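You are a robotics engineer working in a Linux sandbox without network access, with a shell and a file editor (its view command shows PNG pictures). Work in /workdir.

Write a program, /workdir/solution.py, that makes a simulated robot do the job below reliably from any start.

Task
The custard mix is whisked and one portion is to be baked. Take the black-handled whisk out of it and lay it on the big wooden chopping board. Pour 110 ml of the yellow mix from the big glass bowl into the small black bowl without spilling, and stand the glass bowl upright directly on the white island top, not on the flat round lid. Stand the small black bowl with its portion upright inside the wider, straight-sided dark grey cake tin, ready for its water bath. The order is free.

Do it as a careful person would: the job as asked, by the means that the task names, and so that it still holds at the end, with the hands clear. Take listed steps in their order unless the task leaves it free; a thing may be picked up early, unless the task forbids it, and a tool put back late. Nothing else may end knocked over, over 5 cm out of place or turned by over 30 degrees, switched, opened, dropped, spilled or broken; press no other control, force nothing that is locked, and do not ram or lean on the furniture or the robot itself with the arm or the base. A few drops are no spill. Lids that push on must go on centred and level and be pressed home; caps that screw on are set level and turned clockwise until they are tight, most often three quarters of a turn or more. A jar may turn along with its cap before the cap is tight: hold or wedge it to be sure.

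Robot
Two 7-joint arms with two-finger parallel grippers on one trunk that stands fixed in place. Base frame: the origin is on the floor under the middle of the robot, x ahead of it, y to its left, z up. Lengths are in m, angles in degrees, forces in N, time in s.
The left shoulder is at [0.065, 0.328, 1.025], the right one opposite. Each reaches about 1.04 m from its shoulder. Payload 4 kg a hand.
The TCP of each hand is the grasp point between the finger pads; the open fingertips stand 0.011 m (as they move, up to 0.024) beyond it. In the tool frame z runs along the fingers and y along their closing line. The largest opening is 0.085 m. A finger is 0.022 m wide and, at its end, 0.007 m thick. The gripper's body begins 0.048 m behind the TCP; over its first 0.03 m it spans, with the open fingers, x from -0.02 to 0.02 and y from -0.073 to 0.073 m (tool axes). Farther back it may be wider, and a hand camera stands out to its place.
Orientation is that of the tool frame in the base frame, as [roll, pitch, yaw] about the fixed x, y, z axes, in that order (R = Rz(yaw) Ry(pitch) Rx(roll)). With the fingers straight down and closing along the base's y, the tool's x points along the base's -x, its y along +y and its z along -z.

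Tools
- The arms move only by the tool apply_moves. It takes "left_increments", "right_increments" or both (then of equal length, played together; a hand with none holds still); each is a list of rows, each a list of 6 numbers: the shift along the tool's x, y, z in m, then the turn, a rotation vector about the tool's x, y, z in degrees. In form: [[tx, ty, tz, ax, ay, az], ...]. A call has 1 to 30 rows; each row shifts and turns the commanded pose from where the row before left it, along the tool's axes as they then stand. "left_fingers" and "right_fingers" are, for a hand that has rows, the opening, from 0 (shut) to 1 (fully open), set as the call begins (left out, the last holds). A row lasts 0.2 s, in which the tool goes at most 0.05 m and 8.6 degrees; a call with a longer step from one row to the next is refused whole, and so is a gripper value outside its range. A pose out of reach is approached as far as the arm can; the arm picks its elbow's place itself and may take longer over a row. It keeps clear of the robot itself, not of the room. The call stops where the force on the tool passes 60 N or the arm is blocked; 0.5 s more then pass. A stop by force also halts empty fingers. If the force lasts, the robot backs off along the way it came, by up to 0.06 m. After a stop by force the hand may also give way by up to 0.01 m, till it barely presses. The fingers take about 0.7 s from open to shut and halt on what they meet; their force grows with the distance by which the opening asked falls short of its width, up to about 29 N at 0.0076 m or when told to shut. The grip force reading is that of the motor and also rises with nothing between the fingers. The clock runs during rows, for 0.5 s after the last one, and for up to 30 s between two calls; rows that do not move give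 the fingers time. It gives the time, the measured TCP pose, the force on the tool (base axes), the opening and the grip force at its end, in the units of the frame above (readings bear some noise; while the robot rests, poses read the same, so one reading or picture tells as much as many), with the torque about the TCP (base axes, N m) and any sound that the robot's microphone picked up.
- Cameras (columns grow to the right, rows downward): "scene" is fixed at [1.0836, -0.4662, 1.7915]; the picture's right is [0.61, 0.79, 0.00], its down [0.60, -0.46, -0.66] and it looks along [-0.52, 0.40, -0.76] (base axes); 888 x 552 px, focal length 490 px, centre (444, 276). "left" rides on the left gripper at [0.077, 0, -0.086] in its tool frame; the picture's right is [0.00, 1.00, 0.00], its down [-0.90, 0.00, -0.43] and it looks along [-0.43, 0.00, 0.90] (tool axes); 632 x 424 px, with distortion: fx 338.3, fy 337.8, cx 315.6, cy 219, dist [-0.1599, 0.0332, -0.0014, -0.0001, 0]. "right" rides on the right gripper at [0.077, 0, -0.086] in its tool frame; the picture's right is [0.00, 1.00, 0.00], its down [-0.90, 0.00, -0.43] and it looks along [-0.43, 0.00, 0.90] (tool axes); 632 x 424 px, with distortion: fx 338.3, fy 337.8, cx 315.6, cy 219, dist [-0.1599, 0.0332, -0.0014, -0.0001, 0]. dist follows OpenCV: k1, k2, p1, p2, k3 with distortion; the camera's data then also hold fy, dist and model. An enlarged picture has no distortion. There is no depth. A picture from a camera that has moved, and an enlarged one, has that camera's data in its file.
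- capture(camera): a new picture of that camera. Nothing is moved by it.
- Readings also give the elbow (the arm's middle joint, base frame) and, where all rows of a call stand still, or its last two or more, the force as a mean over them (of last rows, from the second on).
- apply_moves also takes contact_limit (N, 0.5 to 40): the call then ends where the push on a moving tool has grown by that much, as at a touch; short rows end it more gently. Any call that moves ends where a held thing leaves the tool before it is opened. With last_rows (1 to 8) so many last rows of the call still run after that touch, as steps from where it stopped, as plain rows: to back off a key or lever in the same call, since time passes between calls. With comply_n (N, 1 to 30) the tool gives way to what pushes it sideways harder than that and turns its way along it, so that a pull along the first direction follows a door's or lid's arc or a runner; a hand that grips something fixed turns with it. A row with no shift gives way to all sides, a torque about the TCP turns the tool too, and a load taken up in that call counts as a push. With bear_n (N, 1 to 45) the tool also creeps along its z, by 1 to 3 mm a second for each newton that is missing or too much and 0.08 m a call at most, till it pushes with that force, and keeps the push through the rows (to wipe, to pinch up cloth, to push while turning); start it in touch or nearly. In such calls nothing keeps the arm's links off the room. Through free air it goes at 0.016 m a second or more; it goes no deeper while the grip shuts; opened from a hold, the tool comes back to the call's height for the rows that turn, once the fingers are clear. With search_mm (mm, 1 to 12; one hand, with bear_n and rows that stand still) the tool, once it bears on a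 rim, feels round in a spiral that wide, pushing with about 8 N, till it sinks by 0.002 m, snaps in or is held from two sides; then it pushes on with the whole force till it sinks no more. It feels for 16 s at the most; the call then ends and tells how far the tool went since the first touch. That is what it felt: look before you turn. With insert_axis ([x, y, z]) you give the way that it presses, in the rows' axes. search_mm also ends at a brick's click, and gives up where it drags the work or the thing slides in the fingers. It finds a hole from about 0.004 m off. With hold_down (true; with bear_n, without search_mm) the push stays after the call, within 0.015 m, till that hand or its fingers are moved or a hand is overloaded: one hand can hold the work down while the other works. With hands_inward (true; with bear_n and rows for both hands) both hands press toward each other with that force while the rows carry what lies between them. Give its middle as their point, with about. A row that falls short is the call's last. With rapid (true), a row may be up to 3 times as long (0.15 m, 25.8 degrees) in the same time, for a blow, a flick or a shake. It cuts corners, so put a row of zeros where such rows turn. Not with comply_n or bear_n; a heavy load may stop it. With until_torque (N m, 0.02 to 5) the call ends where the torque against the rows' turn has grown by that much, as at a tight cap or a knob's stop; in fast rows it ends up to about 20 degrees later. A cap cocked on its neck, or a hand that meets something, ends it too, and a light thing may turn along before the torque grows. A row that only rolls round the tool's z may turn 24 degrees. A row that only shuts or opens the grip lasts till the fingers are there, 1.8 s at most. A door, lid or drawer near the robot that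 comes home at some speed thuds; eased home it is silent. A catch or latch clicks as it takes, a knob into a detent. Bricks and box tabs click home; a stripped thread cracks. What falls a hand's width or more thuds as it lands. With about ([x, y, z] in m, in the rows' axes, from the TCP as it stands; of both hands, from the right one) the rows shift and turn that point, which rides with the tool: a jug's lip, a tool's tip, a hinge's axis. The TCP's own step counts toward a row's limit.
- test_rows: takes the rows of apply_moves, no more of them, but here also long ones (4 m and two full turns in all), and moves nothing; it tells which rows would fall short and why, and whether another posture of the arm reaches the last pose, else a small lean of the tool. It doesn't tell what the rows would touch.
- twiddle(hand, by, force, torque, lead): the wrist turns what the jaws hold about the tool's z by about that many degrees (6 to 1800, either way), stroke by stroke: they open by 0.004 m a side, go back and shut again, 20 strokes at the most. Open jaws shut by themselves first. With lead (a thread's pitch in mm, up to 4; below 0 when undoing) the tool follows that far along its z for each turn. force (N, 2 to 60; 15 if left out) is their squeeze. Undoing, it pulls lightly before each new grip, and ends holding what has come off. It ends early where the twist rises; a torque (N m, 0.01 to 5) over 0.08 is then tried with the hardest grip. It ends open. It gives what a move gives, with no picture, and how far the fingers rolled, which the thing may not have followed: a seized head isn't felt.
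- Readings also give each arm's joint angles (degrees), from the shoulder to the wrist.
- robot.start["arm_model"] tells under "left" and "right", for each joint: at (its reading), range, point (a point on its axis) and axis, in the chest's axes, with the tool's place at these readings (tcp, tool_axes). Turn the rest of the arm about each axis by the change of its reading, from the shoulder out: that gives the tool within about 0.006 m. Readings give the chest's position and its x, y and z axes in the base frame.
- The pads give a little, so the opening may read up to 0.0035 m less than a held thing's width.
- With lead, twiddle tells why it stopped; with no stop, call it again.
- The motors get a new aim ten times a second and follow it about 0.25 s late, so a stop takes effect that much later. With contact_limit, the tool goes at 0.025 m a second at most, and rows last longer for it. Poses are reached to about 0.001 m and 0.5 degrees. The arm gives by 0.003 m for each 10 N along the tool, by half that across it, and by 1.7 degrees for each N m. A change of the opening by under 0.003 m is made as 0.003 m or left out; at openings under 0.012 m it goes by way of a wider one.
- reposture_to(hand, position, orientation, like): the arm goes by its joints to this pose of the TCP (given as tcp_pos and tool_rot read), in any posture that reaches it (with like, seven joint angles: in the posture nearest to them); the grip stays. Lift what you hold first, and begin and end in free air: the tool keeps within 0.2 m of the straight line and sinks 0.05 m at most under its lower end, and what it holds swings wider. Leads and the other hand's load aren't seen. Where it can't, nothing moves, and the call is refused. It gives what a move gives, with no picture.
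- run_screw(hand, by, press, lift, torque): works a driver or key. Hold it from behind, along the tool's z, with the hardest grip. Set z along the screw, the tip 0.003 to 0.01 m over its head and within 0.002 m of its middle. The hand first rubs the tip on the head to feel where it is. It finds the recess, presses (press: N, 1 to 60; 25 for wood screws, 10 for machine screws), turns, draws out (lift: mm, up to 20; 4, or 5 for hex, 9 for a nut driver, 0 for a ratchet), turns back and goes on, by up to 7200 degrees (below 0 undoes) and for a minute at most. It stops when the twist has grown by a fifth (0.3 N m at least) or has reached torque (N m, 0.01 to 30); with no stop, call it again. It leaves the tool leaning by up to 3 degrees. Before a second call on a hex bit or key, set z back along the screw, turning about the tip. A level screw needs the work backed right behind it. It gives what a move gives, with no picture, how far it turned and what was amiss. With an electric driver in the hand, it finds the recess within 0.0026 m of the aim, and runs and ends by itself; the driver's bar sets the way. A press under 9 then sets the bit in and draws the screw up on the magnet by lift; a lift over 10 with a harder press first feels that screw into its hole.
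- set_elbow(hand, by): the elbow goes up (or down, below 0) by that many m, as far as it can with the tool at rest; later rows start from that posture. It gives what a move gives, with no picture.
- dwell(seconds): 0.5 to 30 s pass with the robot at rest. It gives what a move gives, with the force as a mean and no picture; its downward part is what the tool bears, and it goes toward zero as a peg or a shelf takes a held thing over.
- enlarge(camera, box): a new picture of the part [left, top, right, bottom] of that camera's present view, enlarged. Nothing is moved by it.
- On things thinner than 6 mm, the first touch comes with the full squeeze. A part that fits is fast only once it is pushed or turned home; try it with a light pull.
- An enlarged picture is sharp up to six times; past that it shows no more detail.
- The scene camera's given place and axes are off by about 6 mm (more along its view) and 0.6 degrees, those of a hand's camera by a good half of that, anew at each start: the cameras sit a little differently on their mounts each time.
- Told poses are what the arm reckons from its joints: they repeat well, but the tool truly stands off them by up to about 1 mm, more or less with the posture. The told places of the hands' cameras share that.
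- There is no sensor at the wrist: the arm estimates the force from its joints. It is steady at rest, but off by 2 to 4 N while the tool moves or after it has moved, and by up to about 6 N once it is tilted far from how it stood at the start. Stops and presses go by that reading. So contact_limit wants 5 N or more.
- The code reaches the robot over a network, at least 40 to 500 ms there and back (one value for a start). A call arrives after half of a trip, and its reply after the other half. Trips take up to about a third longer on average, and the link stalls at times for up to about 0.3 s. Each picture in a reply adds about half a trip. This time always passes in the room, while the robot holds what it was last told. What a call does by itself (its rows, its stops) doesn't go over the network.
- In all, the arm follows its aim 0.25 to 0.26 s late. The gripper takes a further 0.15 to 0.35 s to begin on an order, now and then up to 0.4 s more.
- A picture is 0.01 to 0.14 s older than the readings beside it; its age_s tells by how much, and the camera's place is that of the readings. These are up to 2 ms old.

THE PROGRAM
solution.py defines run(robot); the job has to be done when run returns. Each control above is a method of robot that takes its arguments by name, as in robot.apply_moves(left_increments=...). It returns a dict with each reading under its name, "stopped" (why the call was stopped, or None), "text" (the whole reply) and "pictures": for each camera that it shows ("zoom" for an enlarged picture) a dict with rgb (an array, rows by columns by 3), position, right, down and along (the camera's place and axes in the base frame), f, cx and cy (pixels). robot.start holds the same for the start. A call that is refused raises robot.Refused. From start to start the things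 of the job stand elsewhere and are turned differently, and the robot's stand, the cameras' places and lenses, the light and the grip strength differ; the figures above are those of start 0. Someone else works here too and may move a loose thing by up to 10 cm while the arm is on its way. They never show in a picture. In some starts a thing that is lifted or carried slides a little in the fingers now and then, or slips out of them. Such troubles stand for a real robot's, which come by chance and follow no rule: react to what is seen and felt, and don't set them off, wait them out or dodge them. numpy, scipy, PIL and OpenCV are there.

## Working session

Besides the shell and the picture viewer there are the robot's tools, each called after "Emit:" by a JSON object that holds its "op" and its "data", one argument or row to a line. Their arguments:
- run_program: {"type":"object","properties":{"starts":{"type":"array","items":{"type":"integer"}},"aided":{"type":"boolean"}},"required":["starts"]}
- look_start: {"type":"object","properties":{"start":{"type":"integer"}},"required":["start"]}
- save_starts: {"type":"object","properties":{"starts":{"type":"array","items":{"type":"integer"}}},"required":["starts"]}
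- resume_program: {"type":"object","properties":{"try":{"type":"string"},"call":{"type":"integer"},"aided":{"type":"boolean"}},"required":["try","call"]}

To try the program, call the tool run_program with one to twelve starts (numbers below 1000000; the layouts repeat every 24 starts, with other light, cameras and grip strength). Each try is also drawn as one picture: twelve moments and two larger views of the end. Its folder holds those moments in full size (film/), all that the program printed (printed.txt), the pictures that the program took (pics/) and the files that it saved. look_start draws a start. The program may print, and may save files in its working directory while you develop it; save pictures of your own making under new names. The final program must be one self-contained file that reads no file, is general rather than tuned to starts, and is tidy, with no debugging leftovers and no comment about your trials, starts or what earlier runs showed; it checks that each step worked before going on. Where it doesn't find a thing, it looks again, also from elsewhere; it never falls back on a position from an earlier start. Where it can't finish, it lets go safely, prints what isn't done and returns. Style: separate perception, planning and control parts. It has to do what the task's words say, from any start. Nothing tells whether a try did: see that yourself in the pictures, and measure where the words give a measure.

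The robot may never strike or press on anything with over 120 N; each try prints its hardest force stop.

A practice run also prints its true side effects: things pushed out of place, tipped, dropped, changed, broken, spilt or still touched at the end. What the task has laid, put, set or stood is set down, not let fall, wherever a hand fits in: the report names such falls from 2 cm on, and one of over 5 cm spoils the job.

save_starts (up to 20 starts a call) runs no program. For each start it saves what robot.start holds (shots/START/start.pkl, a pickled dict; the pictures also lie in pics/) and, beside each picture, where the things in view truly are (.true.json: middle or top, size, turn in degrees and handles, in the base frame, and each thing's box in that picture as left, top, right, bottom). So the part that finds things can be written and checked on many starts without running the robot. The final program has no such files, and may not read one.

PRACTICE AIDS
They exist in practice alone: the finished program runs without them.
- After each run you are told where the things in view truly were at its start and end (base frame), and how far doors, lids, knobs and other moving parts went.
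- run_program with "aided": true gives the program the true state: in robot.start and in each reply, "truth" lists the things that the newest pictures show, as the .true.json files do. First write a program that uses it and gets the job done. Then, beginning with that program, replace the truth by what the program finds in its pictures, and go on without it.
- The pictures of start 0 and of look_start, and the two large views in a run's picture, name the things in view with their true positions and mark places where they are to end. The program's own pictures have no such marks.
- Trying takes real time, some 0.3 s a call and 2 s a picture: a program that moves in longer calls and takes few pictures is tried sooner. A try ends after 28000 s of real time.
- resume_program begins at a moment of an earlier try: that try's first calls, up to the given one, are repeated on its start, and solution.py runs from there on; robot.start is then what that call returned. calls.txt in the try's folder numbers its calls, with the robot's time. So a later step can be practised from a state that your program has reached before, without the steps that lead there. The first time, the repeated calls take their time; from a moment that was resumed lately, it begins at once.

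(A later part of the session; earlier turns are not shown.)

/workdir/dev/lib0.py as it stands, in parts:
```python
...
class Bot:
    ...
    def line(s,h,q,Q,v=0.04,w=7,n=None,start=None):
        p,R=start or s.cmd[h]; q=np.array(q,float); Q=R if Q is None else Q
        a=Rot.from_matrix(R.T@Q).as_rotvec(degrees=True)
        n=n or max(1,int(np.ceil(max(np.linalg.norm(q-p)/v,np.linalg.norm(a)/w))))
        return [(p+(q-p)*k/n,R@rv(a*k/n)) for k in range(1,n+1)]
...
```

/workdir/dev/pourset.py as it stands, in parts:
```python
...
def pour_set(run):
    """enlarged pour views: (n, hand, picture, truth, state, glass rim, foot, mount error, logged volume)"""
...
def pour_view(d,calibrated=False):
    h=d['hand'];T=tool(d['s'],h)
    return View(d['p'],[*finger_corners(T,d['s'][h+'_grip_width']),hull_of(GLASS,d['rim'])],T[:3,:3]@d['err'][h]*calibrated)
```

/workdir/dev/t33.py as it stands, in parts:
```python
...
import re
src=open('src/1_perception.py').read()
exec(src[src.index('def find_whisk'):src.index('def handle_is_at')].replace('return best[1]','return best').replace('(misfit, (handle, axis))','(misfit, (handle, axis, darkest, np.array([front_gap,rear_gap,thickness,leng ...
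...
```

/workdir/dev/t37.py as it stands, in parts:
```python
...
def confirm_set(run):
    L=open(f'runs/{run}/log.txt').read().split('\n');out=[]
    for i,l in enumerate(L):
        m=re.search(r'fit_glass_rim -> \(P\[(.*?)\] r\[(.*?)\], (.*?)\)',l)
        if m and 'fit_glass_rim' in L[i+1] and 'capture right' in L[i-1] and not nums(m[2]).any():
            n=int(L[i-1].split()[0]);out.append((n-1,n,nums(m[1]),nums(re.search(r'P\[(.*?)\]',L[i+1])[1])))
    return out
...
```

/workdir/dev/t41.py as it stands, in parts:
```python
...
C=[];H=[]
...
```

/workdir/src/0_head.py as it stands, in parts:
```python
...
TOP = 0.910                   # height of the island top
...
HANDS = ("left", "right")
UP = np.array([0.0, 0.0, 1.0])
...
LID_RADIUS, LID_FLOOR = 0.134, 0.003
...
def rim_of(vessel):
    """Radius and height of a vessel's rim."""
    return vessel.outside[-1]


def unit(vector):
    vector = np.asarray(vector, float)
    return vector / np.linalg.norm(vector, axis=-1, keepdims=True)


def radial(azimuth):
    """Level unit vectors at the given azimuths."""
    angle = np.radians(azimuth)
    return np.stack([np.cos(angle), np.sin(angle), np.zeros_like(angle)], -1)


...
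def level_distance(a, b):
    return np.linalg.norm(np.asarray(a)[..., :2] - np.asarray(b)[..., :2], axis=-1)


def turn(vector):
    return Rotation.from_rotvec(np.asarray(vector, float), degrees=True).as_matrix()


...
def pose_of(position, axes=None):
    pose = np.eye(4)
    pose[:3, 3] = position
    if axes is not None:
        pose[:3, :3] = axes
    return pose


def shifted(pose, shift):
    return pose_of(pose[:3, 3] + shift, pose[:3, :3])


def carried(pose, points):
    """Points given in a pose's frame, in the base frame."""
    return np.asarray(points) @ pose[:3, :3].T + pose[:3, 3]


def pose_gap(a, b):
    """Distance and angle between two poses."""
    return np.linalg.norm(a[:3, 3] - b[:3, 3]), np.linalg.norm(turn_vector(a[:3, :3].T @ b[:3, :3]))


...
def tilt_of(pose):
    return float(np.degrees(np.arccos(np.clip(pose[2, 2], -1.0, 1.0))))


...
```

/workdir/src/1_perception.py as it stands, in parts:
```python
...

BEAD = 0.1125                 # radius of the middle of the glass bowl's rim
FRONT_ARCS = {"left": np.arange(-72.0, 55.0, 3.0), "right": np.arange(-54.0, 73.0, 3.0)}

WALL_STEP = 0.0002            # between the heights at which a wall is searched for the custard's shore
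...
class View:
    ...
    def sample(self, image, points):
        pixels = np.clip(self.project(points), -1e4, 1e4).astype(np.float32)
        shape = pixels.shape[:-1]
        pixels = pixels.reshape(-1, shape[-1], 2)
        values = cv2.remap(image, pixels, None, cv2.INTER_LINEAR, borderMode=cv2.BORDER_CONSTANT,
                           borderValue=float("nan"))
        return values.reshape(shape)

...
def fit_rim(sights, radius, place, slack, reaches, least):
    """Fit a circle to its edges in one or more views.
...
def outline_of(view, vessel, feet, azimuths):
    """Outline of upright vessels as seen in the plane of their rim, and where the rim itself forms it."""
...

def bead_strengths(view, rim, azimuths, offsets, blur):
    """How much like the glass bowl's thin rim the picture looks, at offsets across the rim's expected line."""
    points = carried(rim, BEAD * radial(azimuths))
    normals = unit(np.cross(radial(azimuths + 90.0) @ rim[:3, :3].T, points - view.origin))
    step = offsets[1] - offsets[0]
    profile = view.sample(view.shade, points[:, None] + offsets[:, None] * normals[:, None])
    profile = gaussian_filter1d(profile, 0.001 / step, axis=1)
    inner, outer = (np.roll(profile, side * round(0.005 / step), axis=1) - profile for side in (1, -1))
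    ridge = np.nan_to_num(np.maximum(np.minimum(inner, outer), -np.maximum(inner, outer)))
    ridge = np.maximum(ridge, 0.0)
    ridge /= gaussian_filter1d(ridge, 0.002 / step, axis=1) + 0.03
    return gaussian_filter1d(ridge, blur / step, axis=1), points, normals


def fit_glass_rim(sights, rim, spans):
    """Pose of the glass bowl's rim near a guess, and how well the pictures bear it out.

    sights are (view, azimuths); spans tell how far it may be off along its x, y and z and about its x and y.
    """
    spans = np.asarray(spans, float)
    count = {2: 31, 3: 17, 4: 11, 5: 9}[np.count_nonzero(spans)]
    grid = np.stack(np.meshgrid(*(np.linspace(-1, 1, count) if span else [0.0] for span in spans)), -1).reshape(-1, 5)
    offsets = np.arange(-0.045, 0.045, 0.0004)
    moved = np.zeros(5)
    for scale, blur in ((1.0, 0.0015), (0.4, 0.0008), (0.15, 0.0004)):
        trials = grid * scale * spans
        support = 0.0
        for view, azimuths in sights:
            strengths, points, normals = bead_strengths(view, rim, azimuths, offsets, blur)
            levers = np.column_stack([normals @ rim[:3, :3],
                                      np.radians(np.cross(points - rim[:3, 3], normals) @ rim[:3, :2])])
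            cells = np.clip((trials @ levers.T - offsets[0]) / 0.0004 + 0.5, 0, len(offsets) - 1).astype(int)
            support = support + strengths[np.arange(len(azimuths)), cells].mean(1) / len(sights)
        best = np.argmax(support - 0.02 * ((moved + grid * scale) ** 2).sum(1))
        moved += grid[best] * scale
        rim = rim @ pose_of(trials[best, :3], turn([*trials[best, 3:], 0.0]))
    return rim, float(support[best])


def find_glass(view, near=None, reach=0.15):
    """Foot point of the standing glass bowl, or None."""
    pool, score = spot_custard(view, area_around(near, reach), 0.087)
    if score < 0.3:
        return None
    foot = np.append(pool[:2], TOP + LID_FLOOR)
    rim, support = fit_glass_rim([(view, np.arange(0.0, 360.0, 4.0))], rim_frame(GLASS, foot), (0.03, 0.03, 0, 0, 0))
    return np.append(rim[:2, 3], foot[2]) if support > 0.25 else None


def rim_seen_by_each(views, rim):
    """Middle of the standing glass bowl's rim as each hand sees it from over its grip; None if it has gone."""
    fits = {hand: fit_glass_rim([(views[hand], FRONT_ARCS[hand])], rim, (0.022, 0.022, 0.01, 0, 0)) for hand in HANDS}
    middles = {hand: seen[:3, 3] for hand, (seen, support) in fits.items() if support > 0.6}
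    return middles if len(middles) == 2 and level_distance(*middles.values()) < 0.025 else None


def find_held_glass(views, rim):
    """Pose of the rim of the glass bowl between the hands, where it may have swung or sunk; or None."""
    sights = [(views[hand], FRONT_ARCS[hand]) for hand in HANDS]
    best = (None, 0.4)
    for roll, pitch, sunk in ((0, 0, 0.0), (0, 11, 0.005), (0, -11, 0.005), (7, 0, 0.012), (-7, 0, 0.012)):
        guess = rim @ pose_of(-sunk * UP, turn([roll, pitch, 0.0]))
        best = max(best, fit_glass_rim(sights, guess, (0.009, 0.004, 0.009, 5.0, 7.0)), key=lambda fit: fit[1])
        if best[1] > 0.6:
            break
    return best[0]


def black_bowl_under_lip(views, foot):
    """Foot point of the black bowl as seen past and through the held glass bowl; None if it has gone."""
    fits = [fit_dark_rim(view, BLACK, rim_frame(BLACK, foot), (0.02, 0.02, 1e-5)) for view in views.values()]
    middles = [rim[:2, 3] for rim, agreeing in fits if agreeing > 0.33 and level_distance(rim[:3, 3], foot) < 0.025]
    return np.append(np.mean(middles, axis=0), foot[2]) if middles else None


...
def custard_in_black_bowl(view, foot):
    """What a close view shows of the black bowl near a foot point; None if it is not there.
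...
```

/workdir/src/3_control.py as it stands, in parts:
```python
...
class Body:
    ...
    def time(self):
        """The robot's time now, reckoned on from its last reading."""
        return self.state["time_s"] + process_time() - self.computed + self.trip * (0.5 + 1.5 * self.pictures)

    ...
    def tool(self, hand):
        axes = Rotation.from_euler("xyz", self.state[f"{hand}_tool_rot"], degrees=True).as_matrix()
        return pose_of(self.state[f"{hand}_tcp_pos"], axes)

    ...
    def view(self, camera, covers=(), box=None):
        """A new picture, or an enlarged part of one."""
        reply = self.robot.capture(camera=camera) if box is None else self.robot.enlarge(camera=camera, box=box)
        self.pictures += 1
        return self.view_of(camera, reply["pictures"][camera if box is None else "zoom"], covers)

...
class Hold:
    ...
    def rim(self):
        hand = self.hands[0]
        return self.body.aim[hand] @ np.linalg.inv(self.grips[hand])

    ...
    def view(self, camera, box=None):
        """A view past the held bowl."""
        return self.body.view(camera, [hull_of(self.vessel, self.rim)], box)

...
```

```bash
cd /workdir; cp -r src dev/src_015; python3 - <<'EOF'
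import re
p='src/1_perception.py';s=open(p).read()
s=s.replace('''BEAD = 0.1125                 # radius of the middle of the glass bowl's rim
FRONT_ARCS = {"left": np.arange(-72.0, 55.0, 3.0), "right": np.arange(-54.0, 73.0, 3.0)}
''','''BEAD, BEAD_WIDTH = 0.1145, 0.004      # radius and thickness of the glass bowl's rim
''')
old=s[s.index('def bead_strengths'):s.index('def fit_glass_rim')]
s=s.replace(old,'''def bead_strengths(view, rim, azimuths, offsets, blur):
    """How well the picture shows the two edges of the glass bowl's rim, at offsets across its expected line."""
    points = carried(rim, BEAD * radial(azimuths))
    normals = unit(np.cross(radial(azimuths + 90.0) @ rim[:3, :3].T, points - view.origin))
    step = offsets[1] - offsets[0]
    profile = view.sample(view.shade, points[:, None] + offsets[:, None] * normals[:, None])
    edges = np.nan_to_num(np.abs(gaussian_filter1d(profile, 0.0005 / step, axis=1, order=1))) * 0.001 / step
    edges /= gaussian_filter1d(edges, 0.002 / step, axis=1) + 0.015
    inner, outer = (np.roll(edges, side * round(BEAD_WIDTH / 2 / step), axis=1) for side in (1, -1))
    return gaussian_filter1d(np.sqrt(inner * outer), blur / step, axis=1), points, normals


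def front_arc(hand, beyond):
    """Azimuths of the glass bowl's rim from in front of a hand's fingers to that far beyond the lip."""
    return np.arange(-beyond, 73.0, 3.0) * (1.0 if hand == "left" else -1.0)


''')
s=s.replace('''    fits = {hand: fit_glass_rim([(views[hand], FRONT_ARCS[hand])], rim, (0.022, 0.022, 0.01, 0, 0)) for hand in HANDS}
''','''    fits = {hand: fit_glass_rim([(views[hand], front_arc(hand, 90.0))], rim, (0.022, 0.022, 0.008, 0, 0))
            for hand in HANDS}
''')
s=s.replace("sights = [(views[hand], FRONT_ARCS[hand]) for hand in HANDS]","sights = [(views[hand], front_arc(hand, 54.0)) for hand in HANDS]")
open(p,'w').write(s)
EOF
cat > dev/t44.py <<'EOF'
import sys;sys.argv+=['x','y'];exec(open('dev/t41.py').read())
np.set_printoptions(precision=2,linewidth=250,suppress=True)
print('confirm supports vs offset')
for off in (0,.015,.03,.045,.07,.1):
    S=[];G=[]
    for V,R,guess,true in C:
        for az in (0,70,140,210,280):
            f={h:fit_glass_rim([(V[h],front_arc(h,90.))],pose_of(true+off*radial(az)),(.022,.022,.008,0,0)) for h in HANDS}
            S.append(min(x[1] for x in f.values()));G.append(level_distance(np.mean([x[0][:3,3] for x in f.values()],0),true))
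    S=np.array(S);G=np.array(G);ok=G<.008
    print(off,'right',ok.sum(),np.sort(S[ok])[:3],'wrong',(~ok).sum(),np.sort(S[~ok])[-4:],G[~ok][np.argsort(S[~ok])[-4:]])
print('held')
for k in (6,0,1,5):
    V,R,guess,true=C[k];mids={h:fit_glass_rim([(V[h],front_arc(h,90.))],pose_of(guess),(.022,.022,.008,0,0))[0][:3,3] for h in HANDS}
    mid=np.mean(list(mids.values()),0);mid[2]=guess[2];errs={h:R[h].T@(mid-mids[h]) for h in HANDS}
    for V,T,nominal,g in H[k][:5:2]:
        for h in HANDS: V[h].origin=V[h].o0+T[h][:3,:3]@errs[h]
        out=[]
        for roll,pitch,sunk in ((0, 0, 0.0), (0, 11, 0.005), (0, -11, 0.005), (7, 0, 0.012), (-7, 0, 0.012),(0,0,.015)):
            r=nominal@pose_of([-.005,0,-sunk],turn([roll,pitch,0]));o=[]
            for it in range(2):
                r,s=fit_glass_rim([(V[h],front_arc(h,54.)) for h in HANDS],r,(0.009, 0.004, 0.009, 5.0, 7.0))
                o.append('%.2f/%.0f'%(s,np.linalg.norm(r[:3,3]-np.array(g['centre'])-r[:3,2]*.044)*1e3))
            out.append('>'.join(o))
        print(k,*out)
EOF
python3 dev/t44.py
```

```text
confirm supports vs offset
0 right 60 [1.19 1.19 1.19] wrong 0 [] []
0.015 right 60 [1.19 1.19 1.19] wrong 0 [] []
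0.03 right 57 [0.66 0.97 0.98] wrong 3 [0.67 0.93 1.06] [0.02 0.01 0.01]
0.045 right 11 [0.63 0.65 0.74] wrong 49 [1.   1.   1.01 1.02] [0.01 0.01 0.01 0.01]
0.07 right 0 [] wrong 60 [0.38 0.4  0.4  0.43] [0.07 0.04 0.05 0.07]
0.1 right 0 [] wrong 60 [0.4  0.4  0.41 0.41] [0.1  0.09 0.09 0.09]
held
6 0.88/17>1.06/10 0.91/12>1.27/4 0.68/9>1.25/4 1.12/3>1.25/4 0.65/10>0.84/9 0.98/1>1.26/4
6 0.93/18>1.32/4 1.09/12>1.40/4 0.82/11>1.41/3 1.42/4>1.39/5 0.71/9>1.16/6 1.26/4>1.39/4
6 0.83/20>1.40/4 1.18/9>1.43/4 0.42/25>0.43/23 1.38/3>1.43/4 0.75/22>1.18/7 1.42/4>1.42/4
0 1.24/3>1.23/2 1.22/2>1.23/2 1.23/3>1.23/2 1.22/4>1.23/3 1.22/3>1.24/2 1.21/4>1.23/2
0 1.51/2>1.50/2 1.44/4>1.50/2 1.47/3>1.51/2 1.47/3>1.49/2 1.31/6>1.51/2 1.49/3>1.52/2
0 1.53/2>1.53/2 1.49/3>1.54/2 1.39/6>1.52/2 1.54/2>1.53/2 1.47/3>1.53/2 1.53/2>1.55/2
1 1.22/5>1.22/5 1.20/5>1.23/4 1.15/5>1.22/5 1.19/5>1.22/5 1.20/5>1.22/4 1.21/5>1.21/5
1 1.46/5>1.43/5 1.40/6>1.44/5 1.43/4>1.44/5 1.35/4>1.46/5 1.24/4>1.45/4 1.47/5>1.46/5
1 1.38/4>1.39/4 1.36/4>1.38/4 1.34/4>1.40/4 1.38/4>1.41/4 1.39/4>1.39/3 1.37/4>1.40/4
5 1.28/3>1.29/3 1.26/4>1.28/3 1.21/4>1.28/3 1.26/3>1.28/3 1.27/3>1.28/3 1.29/3>1.28/3
5 1.38/3>1.38/3 1.31/4>1.35/3 1.36/3>1.38/3 1.40/3>1.39/3 1.00/10>1.37/3 1.39/3>1.38/3
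5 1.36/4>1.34/4 1.36/4>1.36/3 0.76/7>1.35/3 1.35/3>1.36/3 1.04/9>1.36/4 1.36/3>1.35/3
```

```bash
cd /workdir; python3 - <<'EOF'
p='src/1_perception.py';s=open(p).read()
old=s[s.index('def find_held_glass'):s.index('def black_bowl_under_lip')]
s=s.replace(old,'''def find_held_glass(views, rim):
    """Pose of the rim of the glass bowl between the hands, where it may have swung or sunk; or None."""
    sights = [(views[hand], front_arc(hand, 54.0)) for hand in HANDS]
    best = (None, 0.8)
    for seen in (rim, shifted(rim, -0.015 * UP)):
        for _ in range(4):
            guess = seen
            seen, support = fit_glass_rim(sights, guess, (0.009, 0.004, 0.009, 5.0, 7.0))
            if np.all(np.array(pose_gap(guess, seen)) < [0.005, 3.5]):
                break
        best = max(best, (seen, support), key=lambda fit: fit[1])
        if support > 1.1:
            break
    return best[0]


''')
s=s.replace("if support > 0.6}","if support > 0.8}").replace("return np.append(rim[:2, 3], foot[2]) if support > 0.25 else None","return np.append(rim[:2, 3], foot[2]) if support > 0.35 else None")
open(p,'w').write(s)
EOF
cat > dev/t45.py <<'EOF'
import sys;sys.argv+=['x','y'];exec(open('dev/t41.py').read())
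np.set_printoptions(precision=2,linewidth=250,suppress=True)
for k in range(12):
    V,R,guess,true=C[k];mids=rim_seen_by_each(V,pose_of(guess))
    mid=np.mean(list(mids.values()),0);mid[2]=guess[2];errs={h:R[h].T@(mid-mids[h]) for h in HANDS}
    out=[]
    for V,T,nominal,g in H[k][:3:2]:
        for h in HANDS: V[h].origin=V[h].o0+T[h][:3,:3]@errs[h]
        for roll,pitch,sunk in ((0, 0, 0.0), (0, 18, 0.005), (0, -15, 0.005), (6, 8, 0.016), (-6, 0, 0.02)):
            if k==6 and sunk: continue
            t0=time.time();r=find_held_glass(V,nominal@pose_of([-.005,0,0])@np.linalg.inv(pose_of([0,0,-sunk],turn([roll,pitch,0]))))
            out.append('none' if r is None else '%2.0f/%2.0f(%.1f)'%(np.linalg.norm(r[:3,3]-np.array(g['centre'])-r[:3,2]*.044)*1e3,tilt_of(r)-g['tilt'],time.time()-t0))
    print(k,*out,flush=True)
EOF
python3 dev/t45.py
```

```text
0  3/ 0(0.4)  2/ 0(0.8)  2/ 0(0.8)  2/ 0(0.8)  2/ 0(0.8)  2/-1(0.3)  2/ 0(0.8)  2/-1(0.8)  2/-0(0.8)  2/-0(0.8)
1  5/ 1(0.3)  4/ 1(0.8)  5/ 1(0.8)  5/ 1(0.8)  5/ 1(0.8)  5/ 1(0.3)  4/ 0(0.8)  5/ 0(0.8)  5/ 0(0.8)  5/ 1(0.8)
2  5/-0(0.3)  6/ 1(0.8) 11/ 4(1.0)  4/ 0(0.8)  4/-0(1.0)  5/-0(0.5)  6/-1(0.7)  5/-0(0.7)  5/-0(0.8)  5/-0(0.8)
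3  2/-1(0.3)  2/-0(0.7)  3/-0(0.7)  2/-0(1.0)  3/-0(0.8)  3/-1(0.6)  2/-0(0.8)  2/-0(0.8)  3/-1(0.7)  2/-0(0.7)
4  3/-1(0.3)  4/-1(1.0)  3/-0(0.8)  4/-0(0.8)  3/-0(0.7)  3/-1(0.3)  3/-1(0.7)  3/-1(0.7)  3/-1(0.8)  3/-0(0.7)
5  3/ 0(0.3)  3/-0(0.7) 12/ 4(0.5)  3/ 0(0.7)  5/ 2(0.7)  3/ 0(0.5)  3/ 0(0.8)  3/ 1(0.8)  3/ 1(1.0)  3/ 0(1.0)
6  4/-0(1.0)  4/-0(0.8)
7  4/-1(0.3)  4/-1(0.7) 13/ 4(1.0)  4/-1(0.7)  4/-0(0.7)  3/-1(0.3)  3/-0(0.7)  3/-1(0.7)  3/ 0(0.7)  3/-1(0.7)
8  1/ 0(0.3)  1/ 0(0.7)  1/-0(0.6)  1/-0(0.6)  1/ 0(0.6)  2/ 1(0.2)  2/ 0(0.8)  2/ 0(0.6)  2/ 1(0.6)  2/ 1(0.5)
9  3/-1(0.2)  3/-1(0.6)  2/-0(0.6)  2/ 0(0.6)  2/ 0(0.5)  2/-1(0.2)  2/-0(0.5)  2/-1(0.5)  2/-1(0.5)  1/-1(0.5)
10  1/ 0(0.2)  1/-0(0.5)  1/-0(0.6)  1/ 0(0.7)  1/-0(0.6)  1/-0(0.2)  1/-0(0.5)  2/ 1(0.5)  1/-0(0.5)  1/-0(0.5)
11  1/-0(0.2)  1/-0(0.5)  1/-0(0.5)  1/ 0(0.5)  1/-1(0.7)  2/-1(0.4)  2/ 0(0.5)  3/ 1(0.4)  2/-0(0.7)  2/-1(0.5)
```

```bash
cd /workdir; cat > dev/t46.py <<'EOF'
__name__='x';exec(open('dev/t37.py').read())
np.set_printoptions(precision=1,linewidth=250,suppress=True)
def calib(run):
    a,b,pl,pr=confirm_set(run)[0];D={h:lv(run,n) for h,n in (('left',a),('right',b))}
    guess=(pl+pr)/2;guess[2]=TOP+LID_FLOOR+.091
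    mids=rim_seen_by_each({h:hv(d[0],d[2],h) for h,d in D.items()},pose_of(guess))
    mid=np.mean(list(mids.values()),0);mid[2]=guess[2]
    return {h:tool(D[h][2],h)[:3,:3].T@(mid-mids[h]) for h in HANDS}
real=fit_dark_rim
def spy(view,vessel,rim,slack,*a):
    r=real(view,vessel,rim,(.02,.02,ZS),*a);LAST[:]=r;return r[0],1.0
fit_dark_rim=spy;LAST=[0,0]
for k in range(12):
    run=f'015_start{k}';D=pour_set(run);errs=calib(run)
    print('==',k,{h:(errs[h]*1e3).round() for h in HANDS})
    for d in D: d['err']=errs
    for d in D[-4:]:
        c=np.array(d['t']['black bowl']['centre']);true=np.array([c[0],c[1],TOP+.07]);o=[]
        for cal,ZS in ((0,.01),(1,.01),(1,.001),(1,1e-5)):
            s=custard_in_black_bowl(pour_view(d,cal),np.append(true[:2]+.002,TOP));o+= ['|',(LAST[0][:3,3]-true)*1e3,round(LAST[1],2),s.volume and round(s.volume)]
        print(d['hand'][0],d['n'],d['vol'] and round(d['vol']),*o)
    ZS=.01;A=[]
    for d in D[-3:-1]:
        c=np.array(d['t']['black bowl']['centre']);v=pour_view(d,1)
        for off in (.03,.05,.08):
            for az in range(0,360,45):
                f=np.append(c[:2],TOP)+off*radial(az);s=custard_in_black_bowl(v,f)
                if level_distance(s.foot,f)<.018: A.append(LAST[1])
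    print('   false agreeing',np.sort(A)[-4:]*100)
EOF
python3 dev/t46.py
```

```text
== 0 {'left': array([-1., -0.,  3.]), 'right': array([-2., -0.,  0.])}
r 132 103 | [ 1.9  3.7 -1. ] 0.32 103 | [ 0.2  4.5 -1.4] 0.31 103 | [-0.1  4.2 -1.1] 0.31 103 | [-0.8  3.3 -0. ] 0.34 107
l 133 107 | [-0.1 -1.8 -0.9] 0.28 107 | [-0.2 -2.8 -3.6] 0.27 107 | [-0.4 -2.6 -3.4] 0.27 107 | [-2.3  1.  -0. ] 0.24 112
r 136 112 | [ 2.1  4.  -1.5] 0.46 112 | [ 0.3  4.7 -2. ] 0.45 112 | [ 0.1  4.4 -1.7] 0.44 114 | [-1.2  3.2 -0. ] 0.45 118
l 137 114 | [ 0.2 -1.9 -0.8] 0.38 116 | [ 0.2 -2.8 -3.5] 0.38 116 | [ 0.  -2.6 -3.3] 0.37 116 | [-2.6 -0.1 -0. ] 0.39 129
   false agreeing [ 5.   7.2  9.9 10.6]
== 1 {'left': array([1., 1., 2.]), 'right': array([-6.,  1.,  4.])}
r 71 None | [  9.5  20.2 -14.7] 0.24 74 | [-4.2  3.4 -2.4] 0.22 99 | [-5.3  1.1 -0.3] 0.22 103 | [-5.4  0.8 -0. ] 0.21 103
l 72 99 | [-4.8 -2.3  0.3] 0.24 99 | [-4.2 -2.   0.9] 0.25 103 | [-3.7 -3.1 -0. ] 0.25 101 | [-3.8 -3.  -0. ] 0.25 101
r 75 112 | [1.3 2.2 2.6] 0.31 114 | [-3.4  3.7 -3. ] 0.27 112 | [-3.6  3.6 -2.9] 0.27 112 | [-5.3  0.7 -0. ] 0.26 116
l 76 109 | [-3.8 -4.5 -2. ] 0.29 109 | [-2.4 -5.9 -2.7] 0.29 109 | [-2.6 -5.7 -2.5] 0.29 109 | [-4.  -2.9  0. ] 0.28 112
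   false agreeing [ 6.9  8.3  8.8 10.3]
== 2 {'left': array([ 2., -2., -4.]), 'right': array([0., 4., 1.])}
l 74 103 | [  4.9  -9.8 -10.7] 0.37 103 | [ 6.  -6.3 -7. ] 0.38 103 | [ 5.9 -6.2 -6.9] 0.38 103 | [ 2.1  1.2 -0. ] 0.34 114
r 75 107 | [ 3.3  4.4 -3.7] 0.3 109 | [ 3.3  1.1 -5.9] 0.29 107 | [ 3.2  1.  -5.8] 0.29 109 | [ 0.3 -4.7 -0. ] 0.28 116
l 78 116 | [  5.5  -9.9 -10.7] 0.58 116 | [ 6.3 -6.5 -7. ] 0.58 116 | [ 6.3 -6.4 -7. ] 0.58 116 | [ 1.2 -0.1 -0. ] 0.51 127
r 79 118 | [ 4.3  4.7 -3.8] 0.37 118 | [ 4.4  1.3 -5.9] 0.37 118 | [ 4.4  1.3 -5.9] 0.37 118 | [ 0.7 -4.1 -0. ] 0.3 125
   false agreeing [13.1 14.3 14.5 16. ]
== 3 {'left': array([3., 2., 1.]), 'right': array([-8.,  1.,  4.])}
r 93 None | [11.7  7.6 -3.3] 0.24 103 | [ 5.7  9.4 -9.1] 0.22 101 | [ 1.5  1.7 -1.9] 0.22 110 | [ 0.4 -0.3 -0. ] 0.22 112
l 94 112 | [ 1.1 -3.5 -4.5] 0.28 112 | [ 4.4 -4.9 -4.3] 0.3 112 | [ 2.6 -1.5 -1.1] 0.28 120 | [ 1.9 -0.5 -0. ] 0.28 122
r 97 122 | [ 7.6 -0.4  4.5] 0.31 124 | [ 1.7  1.2 -1.6] 0.28 122 | [ 1.4  0.9 -1.2] 0.28 124 | [ 0.2  0.  -0. ] 0.28 127
l 98 122 | [ 1.4 -3.8 -5.3] 0.41 122 | [ 4.6 -5.2 -4.7] 0.43 122 | [ 4.5 -5.1 -4.6] 0.43 122 | [ 0.6 -1.5 -0. ] 0.43 133
   false agreeing [ 9.6  9.9 10.  14.6]
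== 4 {'left': array([-1., -1., -2.]), 'right': array([2., 1., 1.])}
l 79 103 | [ 1.2 -3.  -5.7] 0.26 103 | [ 0.  -1.7 -3.8] 0.26 103 | [-1.8  1.7 -0.7] 0.26 107 | [-2.3  2.3 -0. ] 0.26 109
r 80 107 | [-3.1  8.  -1.8] 0.27 107 | [-1.5  6.7 -3. ] 0.3 107 | [-1.7  6.6 -2.8] 0.3 109 | [-4.2  4.3 -0. ] 0.3 116
l 83 112 | [ 2.3 -2.9 -6.5] 0.38 114 | [ 1.  -1.6 -4.7] 0.38 114 | [ 0.9 -1.5 -4.6] 0.38 114 | [-3.2  1.8 -0. ] 0.38 125
r 84 116 | [-2.5  8.2 -2.8] 0.37 116 | [-0.8  6.9 -3.9] 0.38 116 | [-0.9  6.8 -3.7] 0.39 116 | [-3.5  3.3 -0. ] 0.34 122
   false agreeing [11.5 12.  15.6 16.5]
== 5 {'left': array([-5.,  1.,  5.]), 'right': array([ 1., -3.,  0.])}
l 77 101 | [ 4.2 -3.6  0.1] 0.27 107 | [ 0.2 -6.8 -4.7] 0.24 107 | [-2.  -3.1 -1.2] 0.23 112 | [-3. -2. -0.] 0.23 116
r 78 105 | [-1.9 -2.4 -4.9] 0.54 103 | [-0.8  0.6 -4.1] 0.54 103 | [-0.9  0.5 -4. ] 0.54 103 | [-3.4 -2.5 -0. ] 0.57 112
l 81 118 | [ 4.4 -4.2 -0.2] 0.36 118 | [ 0.9 -7.6 -5.5] 0.33 118 | [ 0.8 -7.5 -5.4] 0.34 120 | [-4.  -3.4 -0. ] 0.34 133
r 82 114 | [-1.  -2.4 -5.6] 0.51 114 | [-0.1  0.5 -4.6] 0.52 114 | [-0.1  0.5 -4.5] 0.52 114 | [-2.9 -3.1 -0. ] 0.53 122
   false agreeing [ 9.9 10.8 13.4 17.8]
== 6 {'left': array([-0., -0.,  1.]), 'right': array([-5.,  2.,  4.])}
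r 69 94 | [2.3 7.4 4.6] 0.47 94 | [-1.2  4.4 -1. ] 0.48 96 | [-1.3  4.2 -0.7] 0.47 96 | [-1.4  3.5 -0. ] 0.47 98
l 70 98 | [ 1.8  1.3 -2.4] 0.38 99 | [ 2.1  1.2 -3.6] 0.38 99 | [ 2.   1.3 -3.5] 0.38 99 | [-1.8  3.2 -0. ] 0.37 105
r 73 116 | [2.4 7.1 5. ] 0.6 116 | [-0.7  4.4 -1. ] 0.58 116 | [-0.8  3.9 -0.5] 0.59 118 | [-0.8  3.4 -0. ] 0.58 118
l 74 120 | [ 0.9  1.5 -1.8] 0.6 122 | [ 1.5  1.5 -3.2] 0.59 120 | [ 1.3  1.5 -3. ] 0.59 122 | [-2.1  2.3 -0. ] 0.59 127
   false agreeing [ 8.6  9.  11.  11.5]
== 7 {'left': array([-2.,  0., -1.]), 'right': array([-2.,  1.,  5.])}
r 82 107 | [ 0.1 -0.3  2.6] 0.29 105 | [-0.6  0.5 -3.1] 0.28 105 | [-0.8  0.4 -2.9] 0.28 107 | [-3.5 -1.9 -0. ] 0.28 114
l 83 107 | [ 2.2 -6.4 -4.3] 0.3 107 | [-0.2 -7.  -3.9] 0.28 107 | [-0.3 -6.8 -3.7] 0.28 107 | [-2.6 -3.  -0. ] 0.24 112
r 86 118 | [ 0.3 -0.   2.3] 0.39 118 | [ 0.   0.8 -3.5] 0.37 118 | [-0.2  0.6 -3.3] 0.37 118 | [-3.  -1.8 -0. ] 0.37 125
l 87 114 | [ 2.5 -6.5 -3.9] 0.44 116 | [ 0.  -7.1 -3.7] 0.43 116 | [-0.1 -6.9 -3.6] 0.41 116 | [-3.1 -4.3 -0. ] 0.44 124
   false agreeing [6.2 6.3 7.1 8.4]
== 8 {'left': array([-6.,  0.,  3.]), 'right': array([-4.,  0.,  7.])}
l 103 None | [4.9 1.1 4.2] 0.21 110 | [-0.3 -0.8  0. ] 0.19 110 | [-0.3 -0.8  0. ] 0.19 110 | [-0.3 -0.8 -0. ] 0.19 110
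r 104 109 | [1.1 0.9 3.6] 0.26 109 | [-0.2  3.3 -3.8] 0.24 109 | [-0.1  3.6 -4.1] 0.26 109 | [-2.9 -0.8 -0. ] 0.22 114
l 107 116 | [4.5 0.9 4.5] 0.25 120 | [-0.5 -0.9  0.1] 0.23 120 | [-0.4 -1.   0.1] 0.23 120 | [-0.4 -1.   0. ] 0.23 120
r 108 120 | [0.1 0.4 4.2] 0.36 120 | [-0.7  2.8 -3.2] 0.33 120 | [-0.9  2.5 -2.9] 0.36 120 | [-3.1 -0.6 -0. ] 0.33 124
   false agreeing [ 7.2  7.5  9.1 14.1]
== 9 {'left': array([-1.,  2.,  2.]), 'right': array([-2., -2.,  2.])}
l 80 107 | [ 1.2  1.7 -1. ] 0.24 110 | [ 0.5 -0.6 -2.3] 0.24 110 | [ 0.3 -0.4 -2.1] 0.24 112 | [-1.   1.6 -0. ] 0.25 116
r 81 112 | [ 2.1  1.2 -1.3] 0.24 114 | [  6.5  15.  -13.6] 0.26 110 | [-0.6  0.7 -0.2] 0.22 110 | [-0.7  0.4 -0. ] 0.22 110
l 84 124 | [ 3.2 -1.8 -4.4] 0.33 124 | [ 2.6 -4.2 -5.9] 0.32 124 | [ 2.5 -4.1 -5.8] 0.32 124 | [-1.8  0.8 -0. ] 0.3 135
r 85 120 | [ 2.6  1.3 -1.5] 0.31 120 | [ 1.7  3.8 -3.4] 0.3 120 | [ 1.5  3.6 -3.2] 0.3 120 | [-0.5  0.4 -0. ] 0.25 124
   false agreeing [12.5 12.6 14.1 16.9]
== 10 {'left': array([-0.,  0.,  2.]), 'right': array([-1., -1., -1.])}
l 86 103 | [ 0.9 -3.  -0.9] 0.25 103 | [ 1.1 -3.8 -2.3] 0.25 103 | [-0.2 -1.2  0.1] 0.25 107 | [-0.2 -1.2  0. ] 0.25 107
r 87 105 | [-0.2  3.5 -4.5] 0.3 105 | [-0.9  4.2 -3.9] 0.3 105 | [-1.   4.1 -3.8] 0.3 105 | [-4.4  1.2 -0. ] 0.3 116
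l 90 112 | [ 1.4 -3.8 -1.8] 0.37 112 | [ 1.7 -4.6 -3.2] 0.37 112 | [ 1.5 -4.5 -2.9] 0.37 112 | [-1.1 -2.1 -0. ] 0.39 120
r 91 116 | [-0.3  3.5 -4.3] 0.38 116 | [-1.   4.3 -3.8] 0.39 116 | [-1.1  4.2 -3.7] 0.39 116 | [-4.1  1.5 -0. ] 0.4 125
   false agreeing [ 3.7  5.1  7.5 12.4]
== 11 {'left': array([-1., -2.,  1.]), 'right': array([ 0.,  1., -1.])}
l 83 107 | [ 3.8 -5.7 -3.3] 0.34 107 | [ 2.7 -4.9 -5.4] 0.34 107 | [ 2.7 -4.9 -5.4] 0.34 107 | [-0.5  1.  -0. ] 0.3 116
r 84 105 | [ 0.7  3.6 -6. ] 0.33 105 | [ 0.6  2.6 -5.4] 0.34 105 | [ 0.6  2.6 -5.3] 0.34 105 | [-2.5 -2.5 -0. ] 0.33 112
l 87 116 | [ 4.6 -5.9 -3.5] 0.48 116 | [ 3.9 -5.3 -6. ] 0.48 116 | [ 3.8 -5.2 -5.9] 0.48 116 | [-1.2 -0.3 -0. ] 0.46 127
r 88 114 | [ 1.3  3.6 -6.1] 0.49 114 | [ 1.3  2.8 -5.6] 0.49 114 | [ 1.2  2.7 -5.6] 0.49 114 | [-3.2 -1.2 -0. ] 0.49 127
   false agreeing [ 7.2  8.5 11.2 16. ]
```

```bash
cd /workdir; cat > dev/t47.py <<'EOF'
exec(open('dev/t46.py').read().split('real=fit_dark_rim')[0])
def fit_dark_rim(view, vessel, rim, slack, reaches=(0.010, 0.004, 0.002)):
    azimuths = np.arange(0.0, 360.0, 3.0)
    radius, height = rim_of(vessel)
    _, against_top = outline_of(view, vessel, rim[:3, 3] - height * UP, azimuths)
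    r=fit_rim([(view, view.light, azimuths[against_top])], radius-INSET, lambda shift: pose_of(rim[:3, 3] + shift - DZ*UP), (.02,.02,ZS), reaches, 0.08)
    LAST[:]=r;return r[0],1.0
LAST=[0,0];SET=[]
for k in range(12):
    run=f'015_start{k}';D=pour_set(run);errs=calib(run)
    for d in D: d['err']=errs
    SET.append([(d['hand'],pour_view(d,1),np.array(d['t']['black bowl']['centre'])) for d in D[-4:]])
for INSET,DZ,ZS in ((0,0,.01),(0,.0035,.001),(0,.0035,1e-5),(.0008,0,.001),(.0012,0,.001),(.0012,0,.0005),(.0012,0,1e-5)):
    V=np.zeros((12,2,2));Z=[];A=[]
    for k,ds in enumerate(SET):
        for j,(h,v,c) in enumerate(ds):
            s=custard_in_black_bowl(v,np.append(c[:2]+.002,TOP));V[k,j//2,int(h=='left')]=s.volume or np.nan;Z.append((LAST[0][:3,3]-[*c[:2],TOP+.07])*1e3);A.append(LAST[1])
    dd=V[:,1,1]-V[:,1,0]
    print(INSET,DZ,ZS,'final',V[:,1].mean().round(1),'L-R',dd.mean().round(1),dd.std().round(1),'last running',V[:,0].mean().round(1),(V[:,0,1]-V[:,0,0]).std().round(1),'err',np.mean(Z,0),np.std(Z,0),'agree',np.min(A).round(2),np.mean(A).round(3),V[:,1].mean(1))
EOF
python3 dev/t47.py
```

```text
0 0 0.01 final 116.7 L-R 0.3 2.8 last running 105.1 3.8 err [ 0.9  0.1 -3.9] [2.5 4.8 2.4] agree 0.19 0.348 [114.2 110.5 117.  121.7 115.1 116.1 117.9 117.  119.8 121.7 114.2 115.1]
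0 0.0035 0.001 final 116.6 L-R 0.5 3.1 last running 105.1 4.8 err [ 0.8 -0.2 -3.7] [2.2 4.3 1.6] agree 0.19 0.348 [114.2 110.5 117.  121.7 115.1 117.  117.9 117.  117.9 121.7 114.2 115.1]
0 0.0035 1e-05 final 117.3 L-R 1.9 4.8 last running 105.3 4.6 err [ 0.5 -0.2 -3.5] [1.8 4.2 0. ] agree 0.17 0.347 [113.3 108.6 121.7 119.8 116.1 119.8 117.  117.  117.  124.5 113.3 119.8]
0.0008 0 0.001 final 113.1 L-R 0.3 3.2 last running 102.8 4.0 err [-0.3 -0.1 -1.2] [2.3 3.2 2. ] agree 0.19 0.349 [111.4 108.6 113.3 117.9 111.4 113.3 113.3 113.3 115.1 117.9 110.5 111.4]
0.0012 0 0.001 final 110.6 L-R -0.2 3.7 last running 100.3 4.8 err [-0.4 -0.  -0.4] [2.3 2.9 2. ] agree 0.19 0.348 [108.6 104.9 112.3 117.  109.6 111.4 106.8 111.4 112.3 115.1 107.7 109.6]
0.0012 0 0.0005 final 110.7 L-R 0.2 4.0 last running 100.3 4.0 err [-0.6 -0.4 -0.1] [2.  2.2 1.2] agree 0.19 0.347 [107.7 104.9 112.3 117.  110.5 112.3 106.8 111.4 112.3 115.1 107.7 110.5]
0.0012 0 1e-05 final 111.0 L-R 1.4 5.4 last running 100.1 4.9 err [-0.7 -0.2 -0. ] [1.7 2.4 0. ] agree 0.17 0.347 [106.8 104.9 116.1 114.2 110.5 113.3 105.8 111.4 111.4 117.  107.7 113.3]
```

```bash
cd /workdir; grep -il "dump\|spil" dev/*.py runs/*/printed.txt runs/*/*.txt 2>/dev/null | head -20; for f in dev/x1.py dev/x2.py dev/x3.py dev/x4.py dev/keys.py dev/e6.py; do echo "--- $f"; head -c 2500 $f; done; ls runs/008_start0 | head -30
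```

```text
dev/lib0.py
dev/t23.py
dev/t24.py
dev/t27.py
dev/wrap.py
--- dev/x1.py
_ARM = {'left': {'at': [45.94, -3.41, 18.44, 78.02, 1.1, 105.19, 152.8], 'range': [[-175.0, 175.0], [-126.0, 126.0], [-175.0, 175.0], [2.0, 145.0], [-175.0, 175.0], [-117.0, 117.0], [-175.0, 175.0]], 'point': [[0.06, 0.33, -0.1284], [0.0639, 0.3337, 0.0], [0.0598, 0.3472, 0.21], [0.0481, 0.3505, 0.4201], [0.224, 0.2528, 0.4749], [0.3148, 0.2058, 0.5027], [0.3147, 0.2056, 0.3353]], 'axis': [[0.0, 0.0, -1.0], [0.7187, 0.6954, 0.0], [-0.0413, 0.0427, 0.9982], [0.4623, 0.8865, -0.0188], [0.8579, -0.4418, 0.2624], [0.4579, 0.889, -0.0003], [0.0003, -0.0005, -1.0]], 'slides': [False, False, False, False, False, False, False], 'tcp': [0.3148, 0.2055, 0.1932], 'tool_axes': [[-1.0, 0.0009, -0.0003], [0.0009, 1.0, -0.0005], [0.0003, -0.0005, -1.0]]}, 'right': {'at': [25.88, 23.57, -36.54, 48.14, 14.81, 111.75, 125.54], 'range': [[-175.0, 175.0], [-126.0, 126.0], [-175.0, 175.0], [2.0, 145.0], [-175.0, 175.0], [-117.0, 117.0], [-175.0, 175.0]], 'point': [[0.06, -0.33, -0.1284], [0.0623, -0.3348, 0.0], [0.1408, -0.3039, 0.1928], [0.2111, -0.264, 0.3872], [0.3183, -0.1036, 0.4663], [0.3754, -0.0236, 0.5058], [0.3753, -0.0231, 0.3383]], 'axis': [[0.0, 0.0, 1.0], [-0.4365, 0.8997, 0.0], [-0.3598, -0.1745, -0.9166], [-0.8417, 0.4847, 0.2381], [-0.54, -0.7548, -0.3724], [-0.8135, 0.5815, 0.0009], [-0.0005, -0.0022, 1.0]], 'slides': [False, False, False, False, False, False, False], 'tcp': [0.3754, -0.0228, 0.1963], 'tool_axes': [[-1.0, 0.0004, -0.0005], [0.0004, 1.0, 0.0022], [0.0005, 0.0022, -1.0]]}}

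def resumed(fn):
    def run(robot):
        import contextlib
        st = dict(robot.dwell(seconds=0.5)); st.setdefault('arm_model', _ARM); st['pictures'] = {c: robot.capture(camera=c)['pictures'][c] for c in ('scene', 'left', 'right')}
        with open('log.txt', 'w', buffering=1) as fh, contextlib.redirect_stdout(fh):
            p = _Proxy(robot); p.start = st; _S['state'] = st
            try: fn(p)
            except Exception: print(_tb.format_exc())
    return run
def exp(robot):
    job = Job(robot); body = job.body
    job.places[BLACK.name] = np.array([.353,.252,TOP])
    grips = {'left': rim_grip(BLACK, 90., 25.)}
    rim = job.pinch(BLACK, 0.5*body.arms['left'].bearing(job.places[BLACK.name]), grips)
    hold = Hold(body, BLACK, grips, rim)
    body.view('left')
    for k in range(14):
        r = hold.play([shifted(hold.rim, .008*UP)]); body.view('left'); body.view('scene', box=[470,150,620,260])
        print('   grip', body.state['left_grip_force'], body.st--- dev/x2.py
_ARM = {'left': {'at': [45.94, -3.41, 18.44, 78.02, 1.1, 105.19, 152.8], 'range': [[-175.0, 175.0], [-126.0, 126.0], [-175.0, 175.0], [2.0, 145.0], [-175.0, 175.0], [-117.0, 117.0], [-175.0, 175.0]], 'point': [[0.06, 0.33, -0.1284], [0.0639, 0.3337, 0.0], [0.0598, 0.3472, 0.21], [0.0481, 0.3505, 0.4201], [0.224, 0.2528, 0.4749], [0.3148, 0.2058, 0.5027], [0.3147, 0.2056, 0.3353]], 'axis': [[0.0, 0.0, -1.0], [0.7187, 0.6954, 0.0], [-0.0413, 0.0427, 0.9982], [0.4623, 0.8865, -0.0188], [0.8579, -0.4418, 0.2624], [0.4579, 0.889, -0.0003], [0.0003, -0.0005, -1.0]], 'slides': [False, False, False, False, False, False, False], 'tcp': [0.3148, 0.2055, 0.1932], 'tool_axes': [[-1.0, 0.0009, -0.0003], [0.0009, 1.0, -0.0005], [0.0003, -0.0005, -1.0]]}, 'right': {'at': [25.88, 23.57, -36.54, 48.14, 14.81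, 111.75, 125.54], 'range': [[-175.0, 175.0], [-126.0, 126.0], [-175.0, 175.0], [2.0, 145.0], [-175.0, 175.0], [-117.0, 117.0], [-175.0, 175.0]], 'point': [[0.06, -0.33, -0.1284], [0.0623, -0.3348, 0.0], [0.1408, -0.3039, 0.1928], [0.2111, -0.264, 0.3872], [0.3183, -0.1036, 0.4663], [0.3754, -0.0236, 0.5058], [0.3753, -0.0231, 0.3383]], 'axis': [[0.0, 0.0, 1.0], [-0.4365, 0.8997, 0.0], [-0.3598, -0.1745, -0.9166], [-0.8417, 0.4847, 0.2381], [-0.54, -0.7548, -0.3724], [-0.8135, 0.5815, 0.0009], [-0.0005, -0.0022, 1.0]], 'slides': [False, False, False, False, False, False, False], 'tcp': [0.3754, -0.0228, 0.1963], 'tool_axes': [[-1.0, 0.0004, -0.0005], [0.0004, 1.0, 0.0022], [0.0005, 0.0022, -1.0]]}}

def resumed(fn):
    def run(robot):
        import contextlib
        st = dict(robot.dwell(seconds=0.5)); st.setdefault('arm_model', _ARM); st['pictures'] = {c: robot.capture(camera=c)['pictures'][c] for c in ('scene', 'left', 'right')}
        with open('log.txt', 'w', buffering=1) as fh, contextlib.redirect_stdout(fh):
            p = _Proxy(robot); p.start = st; _S['state'] = st
            try: fn(p)
            except Exception: print(_tb.format_exc())
    return run
def exp(robot):
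    body = Body(robot)
    def note(t=''): print('   grip', t, body.state['left_grip_force'], body.state['right_grip_force'], body.state['left_moment'], body.state['right_moment'])
    rim = rim_frame(GLASS, np.array([.603,.087,TOP+.003]))
    hold = Hold(body, GLASS, HANDS, rim)
    for k in range(16):
        hold.play([shifted(hold.rim, .006*UP)]); note()
    for k in range(6):
        hold.play([shifted(hold.rim, np.array([-.01,0,0]))]); note()
    body.view('left'); body.view('right')--- dev/x3.py
_hv = Hold.view
def _v(self, camera, box=None):
    if self.vessel is BLACK and camera == 'scene':
        for h in self.hands: _hv(self, h)
    return _hv(self, camera, box)
Hold.view = _v
--- dev/x4.py
_KEYS = {(0.3335, 0.1742, 1.191): 3, (0.3155, 0.2046, 1.2223): 8, (0.3235, 0.192, 1.1912): 5, (0.2902, 0.2392, 1.2541): 9, (0.2701, 0.261, 1.2598): 2, (0.3732, 0.2684, 1.1913): 11, (0.3145, 0.2058, 1.218): 6, (0.3407, 0.3088, 1.2195): 7, (0.3552, 0.2922, 1.2265): 0, (0.3128, 0.209, 1.2283): 10, (0.3816, 0.2568, 1.1909): 4, (0.3823, 0.2551, 1.191): 1}
def _which(robot): return _KEYS.get(tuple(robot.start["left_tcp_pos"]), -1)
_V = {0:(.045,0,15),1:(.045,0,0),2:(.045,.02,0),3:(.045,.035,0),4:(.045,.02,15),5:(.045,.035,15),6:(.045,.03,-8),7:(.09,.03,0),8:(.09,0,33),9:(.07,.04,10),10:(.03,.02,0),11:(.09,.04,20)}
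_lay = Job.lay_whisk
def _l(self, hand, grip, axis):
    if _S.get('dropped'): return _lay(self, hand, grip, axis)
    _S['dropped'] = True
    rise, fwd, rot = _V[_S['start']]; print('RESULT variant', rise, fwd, rot)
    goal = pose_of(grip[:3, 3] + rise * UP + fwd * radial(azimuth_of(axis)), turn(unit(np.cross(axis, UP)) * rot) @ grip[:3, :3])
    self.body.move({hand: goal}, 0.012); self.body.set_fingers([hand], 0.5); self.body.wait(1.0)
    print('RESULT after', _S['truth'].get('whisk'))
    return False
Job.lay_whisk = _l
Job.pour_portion = Job.check_glass = Job.stand_in_tin = lambda self: None
_r2 = run
def run(robot):
    _S['start'] = _which(robot); _r2(robot)
--- dev/keys.py
_KEYS = {(0.3335, 0.1742, 1.191): 3, (0.3155, 0.2046, 1.2223): 8, (0.3235, 0.192, 1.1912): 5, (0.2902, 0.2392, 1.2541): 9, (0.2701, 0.261, 1.2598): 2, (0.3732, 0.2684, 1.1913): 11, (0.3145, 0.2058, 1.218): 6, (0.3407, 0.3088, 1.2195): 7, (0.3552, 0.2922, 1.2265): 0, (0.3128, 0.209, 1.2283): 10, (0.3816, 0.2568, 1.1909): 4, (0.3823, 0.2551, 1.191): 1}
def _which(robot): return _KEYS.get(tuple(robot.start["left_tcp_pos"]), -1)
--- dev/e6.py
def run(robot):
    b=Bot(robot); T=b.truth
    k=np.array([.466,.264,.981])
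    G={'left':rimgrip(105,45),'right':rimgrip(-105,45)}
    W=Two(b,G); W.st=[k[0]-.028,k[1],1.05,0,24]
    for h,ps in W.paths([W.st]).items(): b.cmd[h]=ps[0]
    b.say=lambda h:None
    W.to([k[0]+.125,k[1],1.06,0,20])
    for th in (26,28,30,31,32):
        W.to([k[0]+.125,k[1],1.06,0,th],w=.5,hold=3)
        b.snap('scene',f'S{th:.0f}a',[470,150,650,270])
        r=robot.dwell(seconds=4)
    W.to([k[0]+.125,k[1],1.06,0,20],w=2,hold=3)
    b.snap('left',f'Lend'); 
calls.txt
film
film.png
pics
printed.txt
solution.py
```

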